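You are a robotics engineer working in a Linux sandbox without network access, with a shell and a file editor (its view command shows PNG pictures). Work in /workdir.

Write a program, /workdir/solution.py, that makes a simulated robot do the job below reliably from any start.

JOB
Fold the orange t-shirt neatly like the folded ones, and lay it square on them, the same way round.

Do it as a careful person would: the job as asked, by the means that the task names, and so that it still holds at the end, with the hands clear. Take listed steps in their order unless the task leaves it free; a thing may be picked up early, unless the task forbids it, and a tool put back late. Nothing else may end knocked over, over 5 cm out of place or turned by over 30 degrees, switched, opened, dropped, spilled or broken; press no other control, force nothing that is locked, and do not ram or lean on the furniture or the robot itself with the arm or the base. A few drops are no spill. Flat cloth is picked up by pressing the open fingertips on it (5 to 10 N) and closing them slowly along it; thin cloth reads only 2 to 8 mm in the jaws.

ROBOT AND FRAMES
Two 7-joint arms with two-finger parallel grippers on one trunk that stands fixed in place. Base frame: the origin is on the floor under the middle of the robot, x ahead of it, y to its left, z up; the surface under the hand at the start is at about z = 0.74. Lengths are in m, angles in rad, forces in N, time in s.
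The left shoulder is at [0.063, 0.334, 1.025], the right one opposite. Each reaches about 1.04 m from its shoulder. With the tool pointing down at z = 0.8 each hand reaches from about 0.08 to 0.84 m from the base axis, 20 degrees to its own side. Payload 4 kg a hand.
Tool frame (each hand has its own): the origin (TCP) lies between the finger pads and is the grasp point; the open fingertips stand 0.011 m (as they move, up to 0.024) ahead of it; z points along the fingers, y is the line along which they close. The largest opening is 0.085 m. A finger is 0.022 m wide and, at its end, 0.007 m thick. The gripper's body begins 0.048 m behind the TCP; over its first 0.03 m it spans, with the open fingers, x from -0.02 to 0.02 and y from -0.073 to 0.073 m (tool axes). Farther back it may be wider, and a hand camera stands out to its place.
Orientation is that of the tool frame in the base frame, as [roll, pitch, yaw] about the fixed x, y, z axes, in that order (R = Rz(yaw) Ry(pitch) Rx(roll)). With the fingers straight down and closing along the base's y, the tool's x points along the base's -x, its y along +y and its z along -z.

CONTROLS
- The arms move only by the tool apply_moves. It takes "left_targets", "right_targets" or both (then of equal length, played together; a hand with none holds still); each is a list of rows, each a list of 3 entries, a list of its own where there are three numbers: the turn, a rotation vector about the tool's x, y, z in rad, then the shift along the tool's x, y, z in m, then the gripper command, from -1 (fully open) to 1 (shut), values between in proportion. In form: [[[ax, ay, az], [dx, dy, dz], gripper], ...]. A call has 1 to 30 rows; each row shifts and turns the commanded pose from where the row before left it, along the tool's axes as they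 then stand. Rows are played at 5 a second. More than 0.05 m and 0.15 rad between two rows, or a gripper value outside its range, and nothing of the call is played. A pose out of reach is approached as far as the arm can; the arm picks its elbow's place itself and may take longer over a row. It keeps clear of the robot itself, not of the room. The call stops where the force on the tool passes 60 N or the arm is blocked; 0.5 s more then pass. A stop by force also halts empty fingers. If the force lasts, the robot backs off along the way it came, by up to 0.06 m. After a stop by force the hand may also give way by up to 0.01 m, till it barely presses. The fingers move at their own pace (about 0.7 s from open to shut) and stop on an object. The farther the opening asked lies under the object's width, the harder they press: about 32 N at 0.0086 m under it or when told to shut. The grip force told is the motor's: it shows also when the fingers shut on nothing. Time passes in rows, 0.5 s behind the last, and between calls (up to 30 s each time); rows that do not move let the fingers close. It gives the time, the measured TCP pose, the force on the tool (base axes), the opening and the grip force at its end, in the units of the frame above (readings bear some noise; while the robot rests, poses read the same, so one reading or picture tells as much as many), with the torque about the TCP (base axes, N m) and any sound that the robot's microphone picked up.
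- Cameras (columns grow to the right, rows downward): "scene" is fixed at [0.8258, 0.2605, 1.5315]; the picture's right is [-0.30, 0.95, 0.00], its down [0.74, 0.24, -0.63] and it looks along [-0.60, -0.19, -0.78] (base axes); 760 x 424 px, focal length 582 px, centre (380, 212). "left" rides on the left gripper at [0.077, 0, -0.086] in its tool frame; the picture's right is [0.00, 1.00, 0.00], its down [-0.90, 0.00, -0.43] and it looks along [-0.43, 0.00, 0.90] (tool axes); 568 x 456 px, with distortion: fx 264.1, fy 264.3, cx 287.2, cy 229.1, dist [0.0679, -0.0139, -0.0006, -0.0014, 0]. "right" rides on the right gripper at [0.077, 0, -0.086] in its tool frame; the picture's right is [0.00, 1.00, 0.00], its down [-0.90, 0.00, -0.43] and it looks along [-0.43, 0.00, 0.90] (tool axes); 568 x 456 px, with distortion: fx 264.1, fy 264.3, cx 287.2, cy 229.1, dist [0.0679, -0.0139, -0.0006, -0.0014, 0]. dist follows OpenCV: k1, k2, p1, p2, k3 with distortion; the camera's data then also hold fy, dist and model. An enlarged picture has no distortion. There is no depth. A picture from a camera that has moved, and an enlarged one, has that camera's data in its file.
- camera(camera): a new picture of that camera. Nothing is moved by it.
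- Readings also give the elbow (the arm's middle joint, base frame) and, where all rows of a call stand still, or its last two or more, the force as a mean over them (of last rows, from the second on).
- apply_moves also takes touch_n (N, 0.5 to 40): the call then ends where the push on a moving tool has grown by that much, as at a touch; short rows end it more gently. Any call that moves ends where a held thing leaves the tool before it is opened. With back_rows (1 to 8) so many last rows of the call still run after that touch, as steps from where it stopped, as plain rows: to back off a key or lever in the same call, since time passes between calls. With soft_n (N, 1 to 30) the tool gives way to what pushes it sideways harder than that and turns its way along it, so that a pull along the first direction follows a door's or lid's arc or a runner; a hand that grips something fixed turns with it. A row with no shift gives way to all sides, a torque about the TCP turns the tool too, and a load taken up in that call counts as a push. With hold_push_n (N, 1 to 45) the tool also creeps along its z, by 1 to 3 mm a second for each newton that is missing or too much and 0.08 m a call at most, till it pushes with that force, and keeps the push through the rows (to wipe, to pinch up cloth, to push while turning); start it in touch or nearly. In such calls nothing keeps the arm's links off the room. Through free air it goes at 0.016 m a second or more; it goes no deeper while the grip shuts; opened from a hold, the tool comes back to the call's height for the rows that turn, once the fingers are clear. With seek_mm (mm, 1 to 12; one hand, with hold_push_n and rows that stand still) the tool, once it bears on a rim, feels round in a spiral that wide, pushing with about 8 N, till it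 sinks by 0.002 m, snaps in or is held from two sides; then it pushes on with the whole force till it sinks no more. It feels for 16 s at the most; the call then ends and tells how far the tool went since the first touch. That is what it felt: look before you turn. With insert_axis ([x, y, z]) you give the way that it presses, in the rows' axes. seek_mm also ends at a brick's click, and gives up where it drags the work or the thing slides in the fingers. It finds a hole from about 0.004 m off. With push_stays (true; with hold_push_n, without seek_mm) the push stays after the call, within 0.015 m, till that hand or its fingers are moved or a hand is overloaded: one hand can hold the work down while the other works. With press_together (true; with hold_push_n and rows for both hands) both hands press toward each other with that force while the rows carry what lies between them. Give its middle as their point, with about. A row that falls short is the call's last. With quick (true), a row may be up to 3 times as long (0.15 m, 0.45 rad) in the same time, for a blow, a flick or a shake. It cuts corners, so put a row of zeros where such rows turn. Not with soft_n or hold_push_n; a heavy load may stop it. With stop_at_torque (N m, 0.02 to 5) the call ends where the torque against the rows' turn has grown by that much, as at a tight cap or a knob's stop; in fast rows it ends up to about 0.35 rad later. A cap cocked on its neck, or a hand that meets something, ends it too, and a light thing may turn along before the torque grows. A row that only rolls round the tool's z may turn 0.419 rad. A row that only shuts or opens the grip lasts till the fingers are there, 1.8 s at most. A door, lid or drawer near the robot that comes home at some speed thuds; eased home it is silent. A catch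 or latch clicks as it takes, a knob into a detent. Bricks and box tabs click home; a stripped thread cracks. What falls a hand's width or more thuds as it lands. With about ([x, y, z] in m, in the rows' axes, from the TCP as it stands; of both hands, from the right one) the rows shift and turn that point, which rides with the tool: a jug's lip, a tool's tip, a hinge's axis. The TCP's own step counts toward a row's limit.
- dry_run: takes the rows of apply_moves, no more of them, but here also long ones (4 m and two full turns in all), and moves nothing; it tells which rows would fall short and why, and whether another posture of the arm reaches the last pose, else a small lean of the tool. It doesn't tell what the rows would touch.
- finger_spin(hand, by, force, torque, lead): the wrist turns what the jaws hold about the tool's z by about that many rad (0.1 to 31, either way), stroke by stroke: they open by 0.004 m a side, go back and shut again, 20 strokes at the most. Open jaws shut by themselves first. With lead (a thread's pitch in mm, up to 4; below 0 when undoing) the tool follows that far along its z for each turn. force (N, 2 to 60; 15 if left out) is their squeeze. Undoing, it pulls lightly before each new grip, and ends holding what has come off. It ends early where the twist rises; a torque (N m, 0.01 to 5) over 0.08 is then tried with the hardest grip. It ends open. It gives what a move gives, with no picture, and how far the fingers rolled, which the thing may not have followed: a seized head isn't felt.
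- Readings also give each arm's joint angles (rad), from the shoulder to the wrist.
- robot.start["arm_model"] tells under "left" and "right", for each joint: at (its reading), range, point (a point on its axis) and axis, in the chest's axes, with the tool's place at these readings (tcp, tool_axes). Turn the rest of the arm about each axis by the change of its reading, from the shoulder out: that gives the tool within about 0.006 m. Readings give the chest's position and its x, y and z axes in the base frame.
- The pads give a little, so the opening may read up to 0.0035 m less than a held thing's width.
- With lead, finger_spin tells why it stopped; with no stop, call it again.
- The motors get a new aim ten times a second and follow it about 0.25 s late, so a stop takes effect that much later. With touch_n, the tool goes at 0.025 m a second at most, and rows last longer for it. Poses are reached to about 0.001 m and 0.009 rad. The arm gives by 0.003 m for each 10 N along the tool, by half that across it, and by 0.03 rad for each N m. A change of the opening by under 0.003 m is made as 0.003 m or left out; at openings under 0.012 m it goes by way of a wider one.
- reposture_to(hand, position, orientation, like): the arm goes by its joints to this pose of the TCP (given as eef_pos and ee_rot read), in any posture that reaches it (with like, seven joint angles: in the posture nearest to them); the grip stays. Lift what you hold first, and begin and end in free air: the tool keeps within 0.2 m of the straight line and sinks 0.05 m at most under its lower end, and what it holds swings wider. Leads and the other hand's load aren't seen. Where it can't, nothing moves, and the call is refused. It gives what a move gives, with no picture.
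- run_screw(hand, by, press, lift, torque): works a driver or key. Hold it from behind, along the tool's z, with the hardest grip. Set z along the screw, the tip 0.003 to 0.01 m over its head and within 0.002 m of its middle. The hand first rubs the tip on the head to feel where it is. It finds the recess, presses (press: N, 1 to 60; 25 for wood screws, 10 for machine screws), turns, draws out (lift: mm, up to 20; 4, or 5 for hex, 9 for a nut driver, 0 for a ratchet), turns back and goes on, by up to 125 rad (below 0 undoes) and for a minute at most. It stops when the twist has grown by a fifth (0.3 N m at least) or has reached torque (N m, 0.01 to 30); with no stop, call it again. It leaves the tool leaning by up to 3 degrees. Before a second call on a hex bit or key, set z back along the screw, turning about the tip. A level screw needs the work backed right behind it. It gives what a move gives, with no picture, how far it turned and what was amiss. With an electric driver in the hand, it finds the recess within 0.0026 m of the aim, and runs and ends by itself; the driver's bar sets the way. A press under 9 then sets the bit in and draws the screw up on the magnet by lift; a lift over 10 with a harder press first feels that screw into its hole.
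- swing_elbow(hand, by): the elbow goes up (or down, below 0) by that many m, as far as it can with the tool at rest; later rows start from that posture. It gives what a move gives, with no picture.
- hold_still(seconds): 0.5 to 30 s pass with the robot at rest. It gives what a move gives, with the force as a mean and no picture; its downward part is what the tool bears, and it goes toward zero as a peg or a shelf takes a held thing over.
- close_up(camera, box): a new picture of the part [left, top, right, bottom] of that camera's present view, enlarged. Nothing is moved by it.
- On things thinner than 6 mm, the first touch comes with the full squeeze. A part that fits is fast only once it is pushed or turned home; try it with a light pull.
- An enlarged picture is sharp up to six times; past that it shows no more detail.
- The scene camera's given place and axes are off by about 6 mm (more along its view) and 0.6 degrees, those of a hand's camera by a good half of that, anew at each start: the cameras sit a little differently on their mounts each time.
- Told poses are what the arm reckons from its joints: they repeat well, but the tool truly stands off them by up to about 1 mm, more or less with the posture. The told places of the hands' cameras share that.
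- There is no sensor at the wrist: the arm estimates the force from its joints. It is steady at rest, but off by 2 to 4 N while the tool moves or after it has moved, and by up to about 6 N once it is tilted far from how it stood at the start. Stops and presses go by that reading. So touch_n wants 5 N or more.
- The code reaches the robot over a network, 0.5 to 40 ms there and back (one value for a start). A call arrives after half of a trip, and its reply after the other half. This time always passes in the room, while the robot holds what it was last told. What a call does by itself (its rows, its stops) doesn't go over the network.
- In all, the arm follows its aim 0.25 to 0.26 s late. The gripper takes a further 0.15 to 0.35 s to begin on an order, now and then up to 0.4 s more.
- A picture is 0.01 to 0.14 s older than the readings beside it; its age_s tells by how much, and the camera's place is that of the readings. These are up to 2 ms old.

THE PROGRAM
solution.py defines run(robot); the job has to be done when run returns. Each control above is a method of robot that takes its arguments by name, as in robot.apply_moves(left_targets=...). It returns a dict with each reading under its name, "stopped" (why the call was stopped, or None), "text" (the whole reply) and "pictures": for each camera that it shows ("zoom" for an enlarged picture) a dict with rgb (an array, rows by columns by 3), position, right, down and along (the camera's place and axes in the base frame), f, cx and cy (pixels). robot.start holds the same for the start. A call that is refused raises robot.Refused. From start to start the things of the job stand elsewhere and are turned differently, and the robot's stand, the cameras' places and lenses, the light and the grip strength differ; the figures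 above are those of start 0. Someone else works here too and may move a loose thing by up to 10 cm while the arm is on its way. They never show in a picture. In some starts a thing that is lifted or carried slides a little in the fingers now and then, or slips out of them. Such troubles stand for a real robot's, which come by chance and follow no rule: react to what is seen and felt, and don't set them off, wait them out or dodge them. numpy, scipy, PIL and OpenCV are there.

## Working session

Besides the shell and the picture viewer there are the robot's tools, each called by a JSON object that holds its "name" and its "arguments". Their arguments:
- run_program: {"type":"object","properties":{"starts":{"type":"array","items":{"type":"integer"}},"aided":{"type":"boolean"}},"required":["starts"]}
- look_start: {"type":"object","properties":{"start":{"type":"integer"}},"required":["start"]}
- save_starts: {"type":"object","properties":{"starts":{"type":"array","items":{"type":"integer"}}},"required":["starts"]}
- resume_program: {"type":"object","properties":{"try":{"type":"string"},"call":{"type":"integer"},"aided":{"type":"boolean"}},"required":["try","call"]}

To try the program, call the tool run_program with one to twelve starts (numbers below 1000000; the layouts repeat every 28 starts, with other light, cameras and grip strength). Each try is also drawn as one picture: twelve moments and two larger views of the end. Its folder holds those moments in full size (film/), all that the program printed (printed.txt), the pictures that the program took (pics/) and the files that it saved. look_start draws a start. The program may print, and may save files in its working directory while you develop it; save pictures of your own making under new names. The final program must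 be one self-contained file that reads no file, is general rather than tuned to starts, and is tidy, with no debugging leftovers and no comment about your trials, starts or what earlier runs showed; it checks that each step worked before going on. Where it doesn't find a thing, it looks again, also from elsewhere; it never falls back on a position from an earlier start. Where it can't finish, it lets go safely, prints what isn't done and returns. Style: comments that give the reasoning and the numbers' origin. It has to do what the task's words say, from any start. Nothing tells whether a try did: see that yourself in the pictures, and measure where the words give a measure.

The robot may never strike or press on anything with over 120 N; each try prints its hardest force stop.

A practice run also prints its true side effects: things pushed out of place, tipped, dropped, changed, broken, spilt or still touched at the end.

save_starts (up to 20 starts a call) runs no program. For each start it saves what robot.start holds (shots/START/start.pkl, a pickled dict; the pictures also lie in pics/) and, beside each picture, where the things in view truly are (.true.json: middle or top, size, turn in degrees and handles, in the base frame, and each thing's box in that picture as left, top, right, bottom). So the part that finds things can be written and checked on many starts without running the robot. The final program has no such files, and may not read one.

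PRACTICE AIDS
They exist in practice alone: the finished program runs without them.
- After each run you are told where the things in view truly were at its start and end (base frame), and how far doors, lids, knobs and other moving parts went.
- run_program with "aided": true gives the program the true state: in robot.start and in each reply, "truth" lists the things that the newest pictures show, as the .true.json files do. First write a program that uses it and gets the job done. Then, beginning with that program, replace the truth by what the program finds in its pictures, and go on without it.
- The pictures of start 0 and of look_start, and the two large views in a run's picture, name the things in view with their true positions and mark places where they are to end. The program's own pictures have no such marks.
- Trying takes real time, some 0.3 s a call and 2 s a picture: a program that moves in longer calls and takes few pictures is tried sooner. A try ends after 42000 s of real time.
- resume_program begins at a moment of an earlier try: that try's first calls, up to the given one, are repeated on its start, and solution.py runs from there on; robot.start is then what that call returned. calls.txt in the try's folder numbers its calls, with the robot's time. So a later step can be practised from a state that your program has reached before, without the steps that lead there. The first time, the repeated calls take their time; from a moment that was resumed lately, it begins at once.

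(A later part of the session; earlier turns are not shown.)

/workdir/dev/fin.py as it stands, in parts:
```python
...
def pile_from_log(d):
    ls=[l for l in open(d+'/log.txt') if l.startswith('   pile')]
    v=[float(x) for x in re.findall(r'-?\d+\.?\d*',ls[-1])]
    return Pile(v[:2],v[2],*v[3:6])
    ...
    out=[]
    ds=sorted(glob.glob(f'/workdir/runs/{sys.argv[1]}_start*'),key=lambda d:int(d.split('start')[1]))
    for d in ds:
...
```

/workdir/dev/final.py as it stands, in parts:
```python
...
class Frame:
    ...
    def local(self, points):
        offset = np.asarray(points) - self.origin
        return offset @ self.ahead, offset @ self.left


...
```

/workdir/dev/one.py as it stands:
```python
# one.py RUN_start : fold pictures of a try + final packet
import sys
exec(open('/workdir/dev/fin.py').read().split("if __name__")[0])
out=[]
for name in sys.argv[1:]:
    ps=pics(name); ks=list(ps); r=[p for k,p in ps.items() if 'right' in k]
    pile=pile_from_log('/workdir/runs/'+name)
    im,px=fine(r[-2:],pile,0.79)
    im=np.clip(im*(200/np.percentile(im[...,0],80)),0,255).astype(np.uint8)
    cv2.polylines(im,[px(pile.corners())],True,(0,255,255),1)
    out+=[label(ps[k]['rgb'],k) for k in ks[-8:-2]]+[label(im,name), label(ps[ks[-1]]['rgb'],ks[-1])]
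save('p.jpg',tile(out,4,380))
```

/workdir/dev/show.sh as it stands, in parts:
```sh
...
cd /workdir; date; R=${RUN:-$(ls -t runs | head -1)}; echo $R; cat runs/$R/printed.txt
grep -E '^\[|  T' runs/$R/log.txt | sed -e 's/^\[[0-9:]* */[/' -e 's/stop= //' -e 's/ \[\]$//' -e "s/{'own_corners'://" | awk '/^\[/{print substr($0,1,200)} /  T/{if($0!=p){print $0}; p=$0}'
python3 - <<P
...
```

{"name": "run_program", "arguments": {"starts": [26,20,18,14,4,7,13,0,25,24,11,15], "aided": true}}

```text
start 26: the program ran to its end; ended at 201 s after 111 calls; force stops 0; side effects: none; picture: runs/025_start26/film.png
truly, at the start (base frame, m): orange t-shirt middle [0.592, -0.063, 0.764], its own corners (two of the hem, then the upper outer ends) [[0.449, 0.046, 0.742], [0.379, -0.038, 0.755], [0.625, -0.256, 0.741], [0.531, 0.032, 0.775]], the middle of its top edge [0.745, -0.08, 0.742], 27% lying open; folded orange t-shirt middle [0.567, -0.469, 0.769], turned -91.0 degrees
truly, at the end (base frame, m): orange t-shirt middle [0.534, -0.451, 0.794], its own corners (two of the hem, then the upper outer ends) [[0.67, -0.429, 0.78], [0.646, -0.414, 0.781], [0.566, -0.334, 0.78], [0.604, -0.517, 0.788]], the middle of its top edge [0.709, -0.483, 0.781], 24% lying open; folded orange t-shirt middle [0.567, -0.469, 0.769], turned -91.0 degrees

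start 20: the program ran to its end; ended at 203 s after 112 calls; force stops 0; side effects: none; picture: runs/025_start20/film.png
truly, at the start (base frame, m): orange t-shirt middle [0.472, -0.022, 0.764], its own corners (two of the hem, then the upper outer ends) [[0.326, 0.081, 0.742], [0.259, -0.006, 0.755], [0.513, -0.215, 0.741], [0.408, 0.07, 0.775]], the middle of its top edge [0.626, -0.034, 0.742], 27% lying open; folded orange t-shirt middle [0.497, -0.461, 0.769], turned -91.0 degrees; folded orange t-shirt middle [0.503, -0.472, 0.749], turned -94.0 degrees
truly, at the end (base frame, m): orange t-shirt middle [0.458, -0.437, 0.794], its own corners (two of the hem, then the upper outer ends) [[0.597, -0.396, 0.781], [0.571, -0.38, 0.781], [0.492, -0.313, 0.77], [0.524, -0.51, 0.788]], the middle of its top edge [0.642, -0.476, 0.781], 23% lying open; folded orange t-shirt middle [0.497, -0.461, 0.769], turned -91.0 degrees

start 18: the program ran to its end; ended at 135 s after 71 calls; force stops 1, the hardest at 60 N; side effects: crew tee is still touched; picture: runs/025_start18/film.png
truly, at the start (base frame, m): orange t-shirt middle [0.544, 0.0, 0.764], its own corners (two of the hem, then the upper outer ends) [[0.406, 0.116, 0.742], [0.332, 0.035, 0.755], [0.568, -0.195, 0.741], [0.487, 0.098, 0.775]], the middle of its top edge [0.696, -0.024, 0.742], 27% lying open; folded orange t-shirt middle [0.564, -0.453, 0.769], turned -83.0 degrees; folded orange t-shirt middle [0.569, -0.453, 0.749], turned -85.0 degrees
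truly, at the end (base frame, m): orange t-shirt middle [0.635, 0.004, 0.744], its own corners (two of the hem, then the upper outer ends) [[0.293, 0.207, 0.745], [0.277, -0.228, 0.744], [0.844, -0.251, 0.742], [0.823, 0.226, 0.741]], the middle of its top edge [0.937, 0.0, 0.742], 91% lying open; folded orange t-shirt middle [0.564, -0.453, 0.769], turned -83.0 degrees; folded orange t-shirt middle [0.569, -0.453, 0.749], turned -85.0 degrees
TROUBLE stopped in row 3 (left hand): the force on the tool passed its limit at 60 N (the readings are from after the stop); the commanded pose is now the measured one

start 14: the program ran to its end; ended at 203 s after 112 calls; force stops 0; side effects: none; picture: runs/025_start14/film.png
truly, at the start (base frame, m): orange t-shirt middle [0.508, -0.006, 0.764], its own corners (two of the hem, then the upper outer ends) [[0.359, 0.094, 0.742], [0.294, 0.005, 0.755], [0.553, -0.197, 0.741], [0.441, 0.085, 0.775]], the middle of its top edge [0.662, -0.013, 0.742], 27% lying open; folded orange t-shirt middle [0.53, -0.454, 0.769], turned -69.0 degrees; folded orange t-shirt middle [0.534, -0.464, 0.749], turned -72.0 degrees
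truly, at the end (base frame, m): orange t-shirt middle [0.495, -0.444, 0.793], its own corners (two of the hem, then the upper outer ends) [[0.612, -0.364, 0.79], [0.557, -0.37, 0.785], [0.487, -0.322, 0.78], [0.588, -0.474, 0.788]], the middle of its top edge [0.687, -0.415, 0.781], 25% lying open; folded orange t-shirt middle [0.53, -0.454, 0.769], turned -69.0 degrees

start 4: the program ran to its end; ended at 199 s after 111 calls; force stops 0; side effects: none; picture: runs/025_start4/film.png
truly, at the start (base frame, m): orange t-shirt middle [0.478, 0.056, 0.764], its own corners (two of the hem, then the upper outer ends) [[0.327, 0.153, 0.742], [0.264, 0.064, 0.754], [0.526, -0.135, 0.741], [0.41, 0.145, 0.775]], the middle of its top edge [0.632, 0.05, 0.742], 27% lying open; folded orange t-shirt middle [0.488, -0.363, 0.769], turned -76.0 degrees
truly, at the end (base frame, m): orange t-shirt middle [0.46, -0.328, 0.792], its own corners (two of the hem, then the upper outer ends) [[0.533, -0.25, 0.794], [0.518, -0.232, 0.786], [0.53, -0.194, 0.758], [0.527, -0.388, 0.788]], the middle of its top edge [0.653, -0.335, 0.794], 24% lying open; folded orange t-shirt middle [0.488, -0.363, 0.769], turned -76.0 degrees

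start 7: the program ran to its end; ended at 217 s after 113 calls; force stops 0; side effects: none; picture: runs/025_start7/film.png
truly, at the start (base frame, m): orange t-shirt middle [0.573, 0.064, 0.764], its own corners (two of the hem, then the upper outer ends) [[0.424, 0.164, 0.742], [0.359, 0.075, 0.755], [0.618, -0.127, 0.741], [0.507, 0.155, 0.775]], the middle of its top edge [0.727, 0.057, 0.742], 27% lying open; folded orange t-shirt middle [0.539, -0.369, 0.769], turned -87.0 degrees; folded orange t-shirt middle [0.544, -0.374, 0.749], turned -89.0 degrees
truly, at the end (base frame, m): orange t-shirt middle [0.503, -0.349, 0.792], its own corners (two of the hem, then the upper outer ends) [[0.639, -0.299, 0.781], [0.623, -0.31, 0.784], [0.538, -0.229, 0.78], [0.571, -0.414, 0.788]], the middle of its top edge [0.686, -0.373, 0.781], 25% lying open; folded orange t-shirt middle [0.539, -0.369, 0.769], turned -87.0 degrees

start 13: the program ran to its end; ended at 212 s after 112 calls; force stops 0; side effects: none; picture: runs/025_start13/film.png
truly, at the start (base frame, m): orange t-shirt middle [0.569, 0.112, 0.764], its own corners (two of the hem, then the upper outer ends) [[0.416, 0.204, 0.742], [0.355, 0.113, 0.755], [0.624, -0.077, 0.741], [0.499, 0.199, 0.775]], the middle of its top edge [0.724, 0.111, 0.742], 27% lying open; folded orange t-shirt middle [0.618, -0.347, 0.769], turned -98.0 degrees; folded orange t-shirt middle [0.621, -0.358, 0.749], turned -101.0 degrees
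truly, at the end (base frame, m): orange t-shirt middle [0.586, -0.329, 0.792], its own corners (two of the hem, then the upper outer ends) [[0.742, -0.301, 0.781], [0.692, -0.298, 0.786], [0.641, -0.224, 0.78], [0.633, -0.408, 0.788]], the middle of its top edge [0.768, -0.38, 0.781], 25% lying open; folded orange t-shirt middle [0.618, -0.347, 0.769], turned -98.0 degrees

start 0: the program ran to its end; ended at 215 s after 113 calls; force stops 0; side effects: none; picture: runs/025_start0/film.png
truly, at the start (base frame, m): orange t-shirt middle [0.511, 0.134, 0.764], its own corners (two of the hem, then the upper outer ends) [[0.356, 0.224, 0.742], [0.297, 0.131, 0.755], [0.569, -0.054, 0.741], [0.439, 0.22, 0.775]], the middle of its top edge [0.665, 0.137, 0.742], 27% lying open; folded orange t-shirt middle [0.544, -0.301, 0.769], turned -88.0 degrees; folded orange t-shirt middle [0.55, -0.307, 0.749], turned -91.0 degrees
truly, at the end (base frame, m): orange t-shirt middle [0.511, -0.278, 0.792], its own corners (two of the hem, then the upper outer ends) [[0.645, -0.246, 0.782], [0.598, -0.235, 0.789], [0.539, -0.166, 0.78], [0.578, -0.345, 0.789]], the middle of its top edge [0.698, -0.315, 0.781], 25% lying open; folded orange t-shirt middle [0.544, -0.301, 0.769], turned -88.0 degrees

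start 25: the program ran to its end; ended at 205 s after 111 calls; force stops 0; side effects: none; picture: runs/025_start25/film.png
truly, at the start (base frame, m): orange t-shirt middle [0.568, 0.157, 0.764], its own corners (two of the hem, then the upper outer ends) [[0.412, 0.247, 0.742], [0.354, 0.154, 0.755], [0.626, -0.031, 0.741], [0.495, 0.243, 0.775]], the middle of its top edge [0.722, 0.16, 0.742], 27% lying open; folded orange t-shirt middle [0.56, -0.287, 0.769], turned -92.0 degrees; folded orange t-shirt middle [0.566, -0.298, 0.749], turned -94.0 degrees
truly, at the end (base frame, m): orange t-shirt middle [0.537, -0.257, 0.794], its own corners (two of the hem, then the upper outer ends) [[0.695, -0.22, 0.781], [0.68, -0.235, 0.783], [0.58, -0.142, 0.772], [0.59, -0.333, 0.788]], the middle of its top edge [0.706, -0.297, 0.782], 23% lying open; folded orange t-shirt middle [0.56, -0.287, 0.769], turned -92.0 degrees

start 24: the program ran to its end; ended at 208 s after 112 calls; force stops 0; side effects: none; picture: runs/025_start24/film.png
truly, at the start (base frame, m): orange t-shirt middle [0.496, 0.158, 0.764], its own corners (two of the hem, then the upper outer ends) [[0.357, 0.27, 0.742], [0.284, 0.187, 0.755], [0.525, -0.037, 0.741], [0.438, 0.254, 0.775]], the middle of its top edge [0.649, 0.137, 0.742], 27% lying open; folded orange t-shirt middle [0.501, -0.309, 0.769], turned -92.0 degrees; folded orange t-shirt middle [0.506, -0.321, 0.749], turned -95.0 degrees
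truly, at the end (base frame, m): orange t-shirt middle [0.469, -0.278, 0.791], its own corners (two of the hem, then the upper outer ends) [[0.601, -0.208, 0.784], [0.575, -0.211, 0.786], [0.524, -0.155, 0.756], [0.521, -0.337, 0.788]], the middle of its top edge [0.662, -0.326, 0.781], 25% lying open; folded orange t-shirt middle [0.509, -0.312, 0.769], turned -94.0 degrees

start 11: the program ran to its end; ended at 165 s after 85 calls; force stops 0; side effects: none; picture: runs/025_start11/film.png
truly, at the start (base frame, m): orange t-shirt middle [0.61, 0.335, 0.764], its own corners (two of the hem, then the upper outer ends) [[0.457, 0.43, 0.742], [0.395, 0.339, 0.755], [0.661, 0.145, 0.741], [0.54, 0.424, 0.775]], the middle of its top edge [0.764, 0.332, 0.742], 27% lying open; folded orange t-shirt middle [0.615, -0.103, 0.769], turned -99.0 degrees; folded orange t-shirt middle [0.618, -0.113, 0.749], turned -101.0 degrees
truly, at the end (base frame, m): orange t-shirt middle [0.608, 0.189, 0.759], its own corners (two of the hem, then the upper outer ends) [[0.633, 0.397, 0.741], [0.624, -0.016, 0.79], [0.755, -0.056, 0.783], [0.654, 0.412, 0.741]], the middle of its top edge [0.824, 0.209, 0.742], 53% lying open
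TROUBLE the shirt does not lie doubled

start 15: the program ran to its end; ended at 172 s after 84 calls; force stops 0; side effects: none; picture: runs/025_start15/film.png
truly, at the start (base frame, m): orange t-shirt middle [0.57, 0.497, 0.764], its own corners (two of the hem, then the upper outer ends) [[0.425, 0.603, 0.742], [0.356, 0.517, 0.755], [0.607, 0.304, 0.741], [0.507, 0.591, 0.775]], the middle of its top edge [0.724, 0.483, 0.742], 27% lying open; folded orange t-shirt middle [0.604, 0.052, 0.769], turned -80.0 degrees; folded orange t-shirt middle [0.609, 0.053, 0.749], turned -83.0 degrees
truly, at the end (base frame, m): orange t-shirt middle [0.563, 0.327, 0.758], its own corners (two of the hem, then the upper outer ends) [[0.555, 0.56, 0.751], [0.602, 0.121, 0.781], [0.68, 0.099, 0.78], [0.709, 0.597, 0.761]], the middle of its top edge [0.782, 0.292, 0.742], 58% lying open
TROUBLE the shirt does not lie doubled
```

```bash
cd /workdir; python dev/fin.py 025; cp v/p.jpg v/a.jpg; H=400 C=6 python dev/stages.py 025 3; cp v/p.jpg v/b.jpg; for d in runs/025_*; do echo == $d; awk '/>> fold_onto/,0' $d/log.txt | grep -E 'option|grasps|apply1[3-9].*w=0.00|REFUSED|fell short|short' | cut -c1-210 | head -8; done
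```

```text
== runs/025_start0
   option right 0.0 [(0.0, 6, 12), (0.0, 30, -3)] 0.372 0.0 0.334
   option left 0.0 [(0.0, 0, 0), (0.0, 0, -6)] 0.372 0.0 0.334
#92 [ 3697s] t=184.4 apply14 l [0.545, 0.232, 0.794] w=0.0064 F=[0.0, -0.7, -2.3] r [0.291, 0.231, 0.795] w=0.0052 F=[0.8, -1.3, 0.4] 
#94 [ 4019s] t=191.3 apply15 l [0.544, 0.231, 0.794] w=0.0064 F=[0.1, -0.3, -1.6] r [0.291, 0.231, 0.794] w=0.0068 F=[-0.2, -0.1, 0.2] 
   grasps {'left': ([0.544, 0.232], 0, 0, 0.0), 'right': ([0.293, 0.232], 0, 6, 0.0)}
#95 [ 4162s] t=195.0 apply16 l [0.62, -0.183, 1.12] w=0.0064 F=[-1.9, 0.2, -2.1] r [0.362, -0.2, 1.122] w=0.0068 F=[2.8, 0.8, -0.1] 
#103 [ 4381s] t=201.2 apply13 l [0.624, -0.189, 0.817] w=0.006 F=[-1.8, -2.9, -0.2] r [0.362, -0.202, 0.817] w=0.0068 F=[3.5, -1.6, 4.0] 
== runs/025_start11
== runs/025_start13
   option right 0.0 [(0.0, 6, 30), (0.0, 0, 18)] 0.365 0.0 0.329
   option left 0.014 [(0.0, 0, 0), (0.0, 18, 27)] 0.365 0.0 0.329
#93 [ 3905s] t=191.7 apply14 l [0.428, 0.201, 0.796] w=0.0064 F=[0.9, 0.0, -1.0] r [0.677, 0.203, 0.798] w=0.0064 F=[0.9, 1.0, -1.1] 
   grasps {'right': ([0.68, 0.202], 6, 30, 0.0), 'left': ([0.423, 0.202], 0, 18, 0.0)}
#94 [ 4074s] t=195.6 apply17 l [0.468, -0.22, 1.128] w=0.0059 F=[3.1, -0.8, 0.1] r [0.727, -0.262, 1.129] w=0.0064 F=[0.6, 2.4, 0.3] 
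#102 [ 4322s] t=201.9 apply14 l [0.473, -0.224, 0.822] w=0.0059 F=[2.8, 0.1, 5.0] r [0.728, -0.26, 0.82] w=0.0064 F=[-0.5, 0.5, 0.2] 
== runs/025_start14
   option right 0.0 [(0.0, 1, 0), (0.0, 1, 0)] 0.374 1.0 0.34
   option left 0.029 [(0.0, 1, 0), (0.0, 1, 0)] 0.374 1.0 0.34
#93 [ 3026s] t=179.2 apply14 l [0.302, 0.133, 0.795] w=0.0061 F=[1.6, 0.3, -0.1] r [0.55, 0.138, 0.793] w=0.0067 F=[0.4, 0.6, -0.1] 
   grasps {'right': ([0.55, 0.137], 1, 0, 0.0), 'left': ([0.302, 0.133], 1, 0, 0.0)}
#94 [ 3311s] t=183.5 apply18 l [0.325, -0.386, 1.108] w=0.0061 F=[1.5, 1.5, 0.1] r [0.571, -0.319, 1.122] w=0.0067 F=[-0.9, -0.1, 0.7] 
#102 [ 3704s] t=190.1 apply14 l [0.329, -0.398, 0.816] w=0.0061 F=[3.4, -0.4, 1.5] r [0.572, -0.32, 0.818] w=0.0067 F=[-0.2, -1.8, 1.8] 
== runs/025_start15
== runs/025_start18
== runs/025_start20
   option right 0.007 [(0.0, 0, 0), (0.0, 0, 0)] 0.366 0.0 0.329
   option left 0.036 [(0.0, 0, 0), (0.0, 0, 0)] 0.366 0.0 0.329
#93 [ 3469s] t=181.8 apply14 l [0.309, 0.089, 0.794] w=0.0068 F=[-1.5, 1.4, -0.8] r [0.564, 0.089, 0.794] w=0.0065 F=[-2.6, 0.3, 1.8] 
   grasps {'right': ([0.564, 0.089], 0, 0, 0.0), 'left': ([0.308, 0.089], 0, 0, 0.0)}
#94 [ 3659s] t=185.5 apply16 l [0.33, -0.333, 1.119] w=0.0068 F=[-0.7, -0.6, -0.8] r [0.591, -0.357, 1.125] w=0.0065 F=[-1.6, 1.9, 0.4] 
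#102 [ 4005s] t=191.7 apply14 l [0.331, -0.343, 0.818] w=0.0065 F=[-1.3, -2.1, 2.5] r [0.59, -0.354, 0.817] w=0.0065 F=[-2.7, -0.7, 4.0] 
== runs/025_start24
   option right 0.0 [(0.0, -1, 0), (0.0, -1, 0)] 0.372 -1.4 0.327
   option left 0.0 [(0.0, -1, 0), (0.0, -1, 0)] 0.372 -1.4 0.327
#93 [ 3528s] t=187.1 apply14 l [0.3, 0.152, 0.794] w=0.0072 F=[-0.2, 0.8, -0.8] r [0.55, 0.148, 0.795] w=0.008 F=[1.3, -1.6, -1.0] 
   grasps {'right': ([0.55, 0.146], -1, 0, 0.0), 'left': ([0.301, 0.152], -1, 0, 0.0)}
#94 [ 3695s] t=190.5 apply14 l [0.335, -0.192, 1.132] w=0.0068 F=[-0.8, 1.1, -2.2] r [0.588, -0.205, 1.132] w=0.0076 F=[-0.2, -1.4, -1.2] 
#102 [ 4057s] t=197.2 apply15 l [0.332, -0.194, 0.821] w=0.0068 F=[0.4, -0.6, -0.3] r [0.588, -0.199, 0.823] w=0.008 F=[-0.3, -2.3, 2.1] 
== runs/025_start25
   option right 0.0 [(0.0, 6, 18), (0.0, 0, 9)] 0.36 0.0 0.327
   option left 0.0 [(0.0, 0, 0), (0.0, 12, 15)] 0.36 0.0 0.327
#92 [ 3700s] t=184.1 apply14 l [0.426, 0.134, 0.794] w=0.0065 F=[-0.9, 0.6, -0.5] r [0.687, 0.134, 0.797] w=0.0077 F=[0.9, 2.0, -1.4] 
   grasps {'right': ([0.683, 0.135], 6, 18, 0.0), 'left': ([0.421, 0.135], 0, 9, 0.0)}
#93 [ 3883s] t=187.6 apply13 l [0.408, -0.165, 1.128] w=0.0065 F=[0.0, -1.1, -1.3] r [0.674, -0.177, 1.131] w=0.0077 F=[-1.0, 2.1, -1.1] 
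#101 [ 4186s] t=194.0 apply14 l [0.411, -0.169, 0.822] w=0.0065 F=[0.5, -3.4, 2.4] r [0.676, -0.176, 0.823] w=0.0077 F=[-1.0, 0.2, 0.3] 
== runs/025_start26
   option right 0.0 [(0.0, 0, 12), (0.0, 0, 9)] 0.361 0.0 0.327
   option left 0.085 [(0.0, 0, 0), (0.0, 0, 12)] 0.361 0.0 0.327
#92 [ 3694s] t=179.4 apply14 l [0.422, 0.081, 0.795] w=0.0076 F=[-0.8, 0.3, -1.3] r [0.683, 0.083, 0.797] w=0.0069 F=[0.6, -2.2, -1.4] 
   grasps {'right': ([0.68, 0.083], 0, 12, 0.0), 'left': ([0.419, 0.083], 0, 9, 0.0)}
#93 [ 3883s] t=183.3 apply16 l [0.401, -0.346, 1.116] w=0.0073 F=[0.8, 0.4, 0.1] r [0.674, -0.364, 1.122] w=0.0069 F=[-4.0, -0.4, -1.7] 
#101 [ 4196s] t=189.7 apply14 l [0.408, -0.355, 0.817] w=0.0069 F=[-0.8, -0.7, 3.5] r [0.675, -0.361, 0.816] w=0.0073 F=[-2.1, -4.0, 3.6] 
== runs/025_start4
   option right 0.114 [(0.0, 1, 15), (0.0, 43, 51)] 0.379 0.8 0.337
   option left 0.0 [(0.0, 1, 0), (0.0, 1, -6)] 0.379 0.8 0.337
#92 [ 3202s] t=178.0 apply14 l [0.547, 0.235, 0.794] w=0.0068 F=[0.5, 0.0, 0.0] r [0.303, 0.234, 0.798] w=0.0076 F=[-1.4, 0.1, -0.3] 
   grasps {'left': ([0.546, 0.235], 1, 0, 0.0), 'right': ([0.303, 0.232], 1, 6, 0.0)}
#93 [ 3483s] t=182.1 apply18 l [0.535, -0.221, 1.12] w=0.0068 F=[-2.0, -0.2, 1.2] r [0.29, -0.291, 1.122] w=0.0072 F=[2.4, 2.4, -0.1] 
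#101 [ 3865s] t=188.3 apply14 l [0.536, -0.226, 0.817] w=0.0072 F=[2.0, -3.5, 6.5] r [0.289, -0.287, 0.815] w=0.0076 F=[1.3, -3.8, 5.0] 
== runs/025_start7
   option right 0.0 [(0.0, 0, 24), (0.0, 0, 15)] 0.364 0.0 0.327
   option left 0.0 [(0.0, 0, 0), (0.0, 12, 24)] 0.364 0.0 0.327
#93 [ 3467s] t=184.4 apply14 l [0.419, 0.171, 0.796] w=0.006 F=[1.1, -0.5, -1.3] r [0.674, 0.172, 0.796] w=0.0067 F=[-2.6, 1.2, 0.8] 
   grasps {'right': ([0.673, 0.172], 0, 24, 0.0), 'left': ([0.415, 0.172], 0, 15, 0.0)}
#94 [ 3693s] t=188.9 apply16 l [0.365, -0.26, 1.127] w=0.006 F=[3.4, 0.4, -0.7] r [0.628, -0.256, 1.129] w=0.0067 F=[-2.9, 0.2, 1.9] 
#102 [ 4209s] t=199.6 apply15 l [0.368, -0.263, 0.823] w=0.0053 F=[1.7, -2.5, 3.8] r [0.63, -0.256, 0.823] w=0.0067 F=[-3.8, 1.4, 3.2] 
```

View /workdir/v/a.jpg

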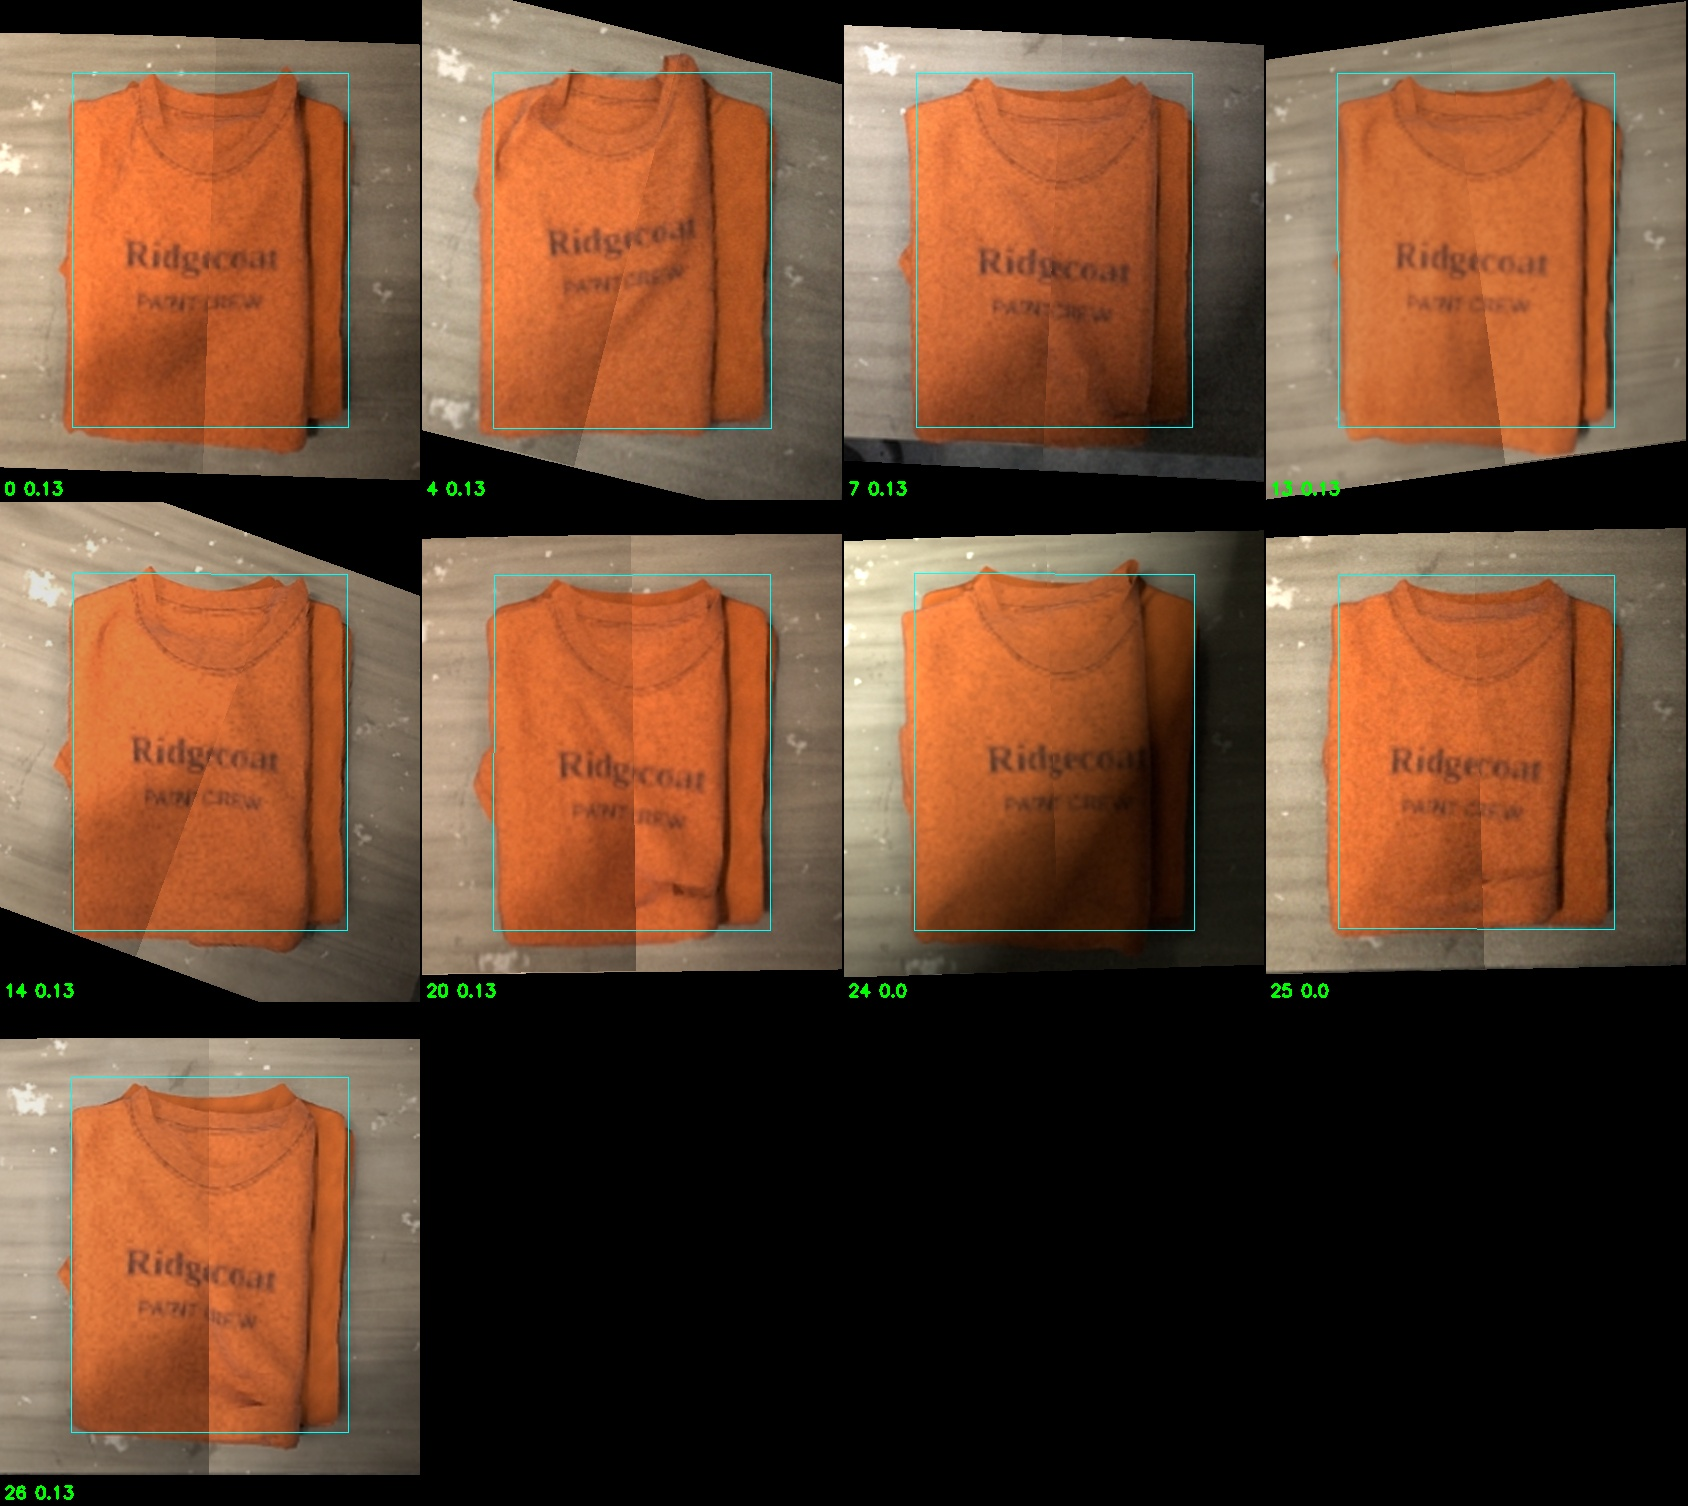

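View /workdir/v/b.jpg

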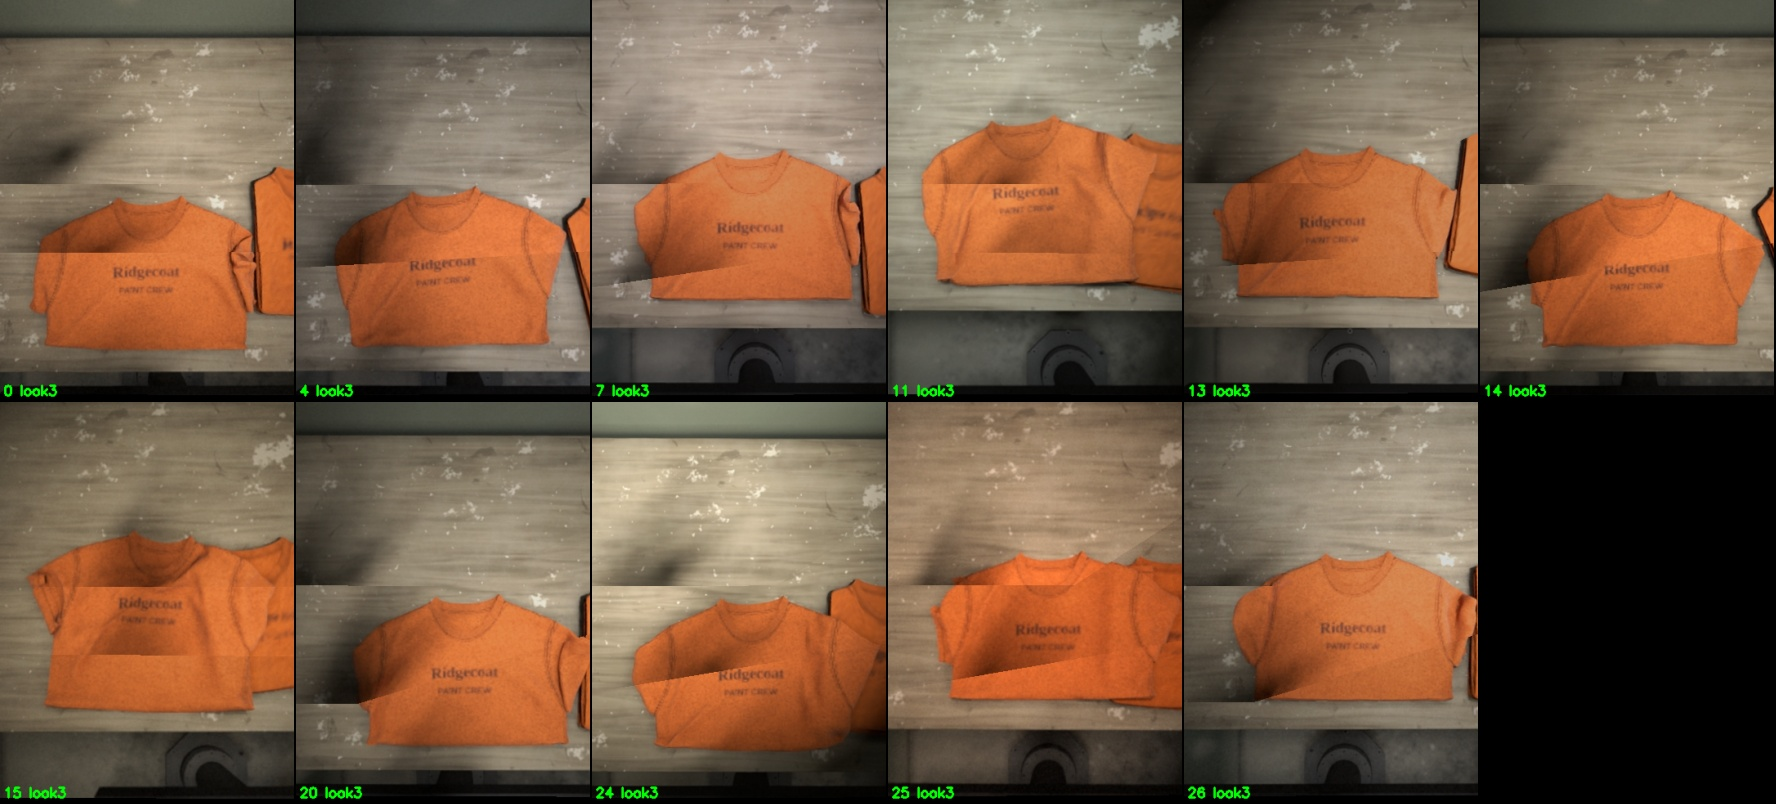

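```bash
cd /workdir; cat > dev/trace.py <<'EOF'
# trace.py RUN [starts]: hands and cloth corners in the last step, in the pile's frame (ahead, left of right edge, height over 0.779)
import sys,re,ast
exec(open('/workdir/dev/fin.py').read().split("if __name__")[0])
for d in sorted(glob.glob(f'/workdir/runs/{sys.argv[1]}_start*'),key=lambda d:int(d.split('start')[1])):
    s=d.split('start')[1]
    if len(sys.argv)>2 and s not in sys.argv[2:]: continue
    T=open(d+'/log.txt').read()
    if '>> fold_onto_pile' not in T or 'option' not in T: continue
    pile=pile_from_log(d); print('==',s,np.round(pile.origin,3),round(pile.heading,1),pile.length,pile.width,pile.top)
    def f(p):
        a,l=pile.local(np.array(p[:2])); return f'({a*1000:4.0f},{(l+pile.width/2)*1000:4.0f},{(p[2]-0.779)*1000:4.0f})'
    L=T[T.rindex('>> fold_onto_pile'):]; L=L[L.index('>> carry'):].split('\n'); hands=''
    for l in L:
        m=re.match(r'(#\d+).* l (\[.*?\]).* r (\[.*?\])',l)
        if m: hands=m[1]+' L'+f(eval(m[2]))+' R'+f(eval(m[3]))
        if l.startswith('       T'):
            t=ast.literal_eval(l.strip()[2:]); print(hands,'hemL',f(t['own_corners'][0]),'hemR',f(t['own_corners'][1]),'slR',f(t['own_corners'][2]),'slL',f(t['own_corners'][3]),'neck',f(t['neck']))
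EOF
python dev/trace.py 025 26 0 13 14 20 25; python dev/one.py 025_start0 025_start13
```

```text
== 0 [ 0.534 -0.307] 1.6 0.354 0.275 0.768
#95 L(  89, 259, 341) R(-169, 249, 343) hemL ( 110, 261, 260) hemR (  62, 315, -35) slR ( -44, 288, -29) slL (  42, 261, 153) neck ( 164, 248, 205)
#99 L(  87,  19, 256) R(-169,  -1, 263) hemL ( 111,  17, 184) hemR (  71, 203,  16) slR (   8, 278,   1) slL (  44,  47,  79) neck ( 164,  16, 136)
#103 L(  93, 253,  38) R(-169, 247,  38) hemL ( 114, 194,   3) hemR (  66, 209,   9) slR (   8, 277,   1) slL (  43,  98,  10) neck ( 164, 124,   2)
#107 L(  93, 285,  73) R(-169, 280,  71) hemL ( 113, 195,   3) hemR (  66, 208,  10) slR (   9, 278,   1) slL (  43,  98,  10) neck ( 164, 125,   2)
== 13 [ 0.615 -0.359] -7.9 0.354 0.277 0.772
#94 L(-165, 256, 349) R(  98, 250, 350) hemL ( 116, 271, 273) hemR (  85, 320, -19) slR (  21, 391, -33) slL (  25, 258, 143) neck ( 157, 248, 213)
#98 L(-169,  18, 260) R(  98,  -1, 267) hemL ( 115,  25, 192) hemR (  70, 190,  18) slR (   7, 276,   1) slL (  20,  49,  67) neck ( 152,  11, 131)
#102 L(-159, 253,  43) R(  98, 252,  41) hemL ( 119, 216,   2) hemR (  69, 210,   6) slR (   7, 276,   1) slL (  25,  94,   9) neck ( 155, 143,   2)
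#106 L(-160, 284,  77) R(  98, 282,  76) hemL ( 118, 213,   2) hemR (  68, 210,   7) slR (   7, 276,   1) slL (  25,  92,   9) neck ( 154, 139,   2)
== 14 [ 0.529 -0.455] 20.3 0.357 0.274 0.772
#94 L(-167, 272, 329) R(  87, 250, 343) hemL ( 104, 254, 250) hemR (  68, 338, -10) slR (  74, 291, -24) slL (  40, 262, 145) neck ( 160, 231, 194)
#98 L(-168,  24, 239) R(  88,   1, 263) hemL ( 105,  18, 172) hemR (  58, 196,  22) slR (   9, 277,   1) slL (  40,  50,  71) neck ( 156,  12, 114)
#102 L(-168, 260,  37) R(  87, 249,  39) hemL ( 110, 195,   9) hemR (  56, 207,   5) slR (   7, 276,   1) slL (  49, 100,   9) neck ( 161, 121,   2)
#106 L(-168, 291,  71) R(  88, 278,  74) hemL ( 109, 194,  11) hemR (  56, 207,   6) slR (   7, 276,   1) slL (  49,  99,   9) neck ( 162, 120,   2)
== 20 [ 0.49  -0.466] -0.8 0.355 0.277 0.771
#94 L(-162, 269, 340) R(  99, 249, 346) hemL ( 103, 259, 270) hemR (  90, 329, -24) slR (  21, 317, -38) slL (  31, 253, 153) neck ( 155, 241, 204)
#98 L(-164,  26, 246) R(  99,  -0, 265) hemL ( 103,  18, 190) hemR (  76, 210,  22) slR (  -0, 292,  -9) slL (  28,  50,  77) neck ( 151,  24, 125)
#102 L(-161, 259,  39) R(  98, 252,  38) hemL ( 106, 212,   2) hemR (  80, 227,   1) slR (  -0, 292,  -9) slL (  36,  96,   9) neck ( 151, 135,   2)
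#106 L(-161, 290,  72) R(  99, 282,  72) hemL ( 106, 210,   2) hemR (  80, 226,   2) slR (  -0, 292,  -9) slL (  35,  95,   9) neck ( 152, 131,   2)
== 25 [ 0.562 -0.285] -1.2 0.353 0.276 0.775
#93 L(-156, 255, 349) R( 110, 248, 352) hemL ( 128, 266, 272) hemR ( 121, 313, -28) slR (  55, 291, -28) slL (  26, 284, 152) neck ( 151, 256, 208)
#97 L(-157,  15, 264) R( 111,  -2, 271) hemL ( 129,  18, 192) hemR ( 118, 190,   9) slR (  15, 281,  -6) slL (  27,  44,  74) neck ( 151,  18, 130)
#101 L(-153, 251,  43) R( 112, 249,  44) hemL ( 133, 207,   2) hemR ( 118, 192,   4) slR (  15, 281,  -6) slL (  29,  91,   9) neck ( 149, 134,  11)
#105 L(-153, 281,  77) R( 111, 279,  80) hemL ( 132, 206,   2) hemR ( 117, 190,   4) slR (  15, 281,  -7) slL (  29,  91,   9) neck ( 144, 129,   3)
== 26 [ 0.565 -0.474] 0.0 0.355 0.277 0.766
#93 L(-164, 266, 337) R( 109, 248, 343) hemL (  98, 269, 245) hemR (  89, 304, -31) slR (  32, 288, -38) slL (  35, 300, 150) neck ( 144, 231, 202)
#97 L(-162,  25, 243) R( 109,   1, 262) hemL (  96,  26, 167) hemR (  83, 190,  14) slR (   0, 278,   2) slL (  37,  50,  69) neck ( 145,   8, 123)
#101 L(-157, 258,  38) R( 110, 252,  37) hemL ( 106, 184,   1) hemR (  82, 198,   2) slR (   0, 278,   1) slL (  39,  95,   9) neck ( 145, 132,   3)
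#105 L(-157, 290,  69) R( 109, 284,  70) hemL ( 105, 184,   1) hemR (  81, 198,   2) slR (   1, 278,   1) slL (  39,  95,   9) neck ( 144, 130,   2)
```

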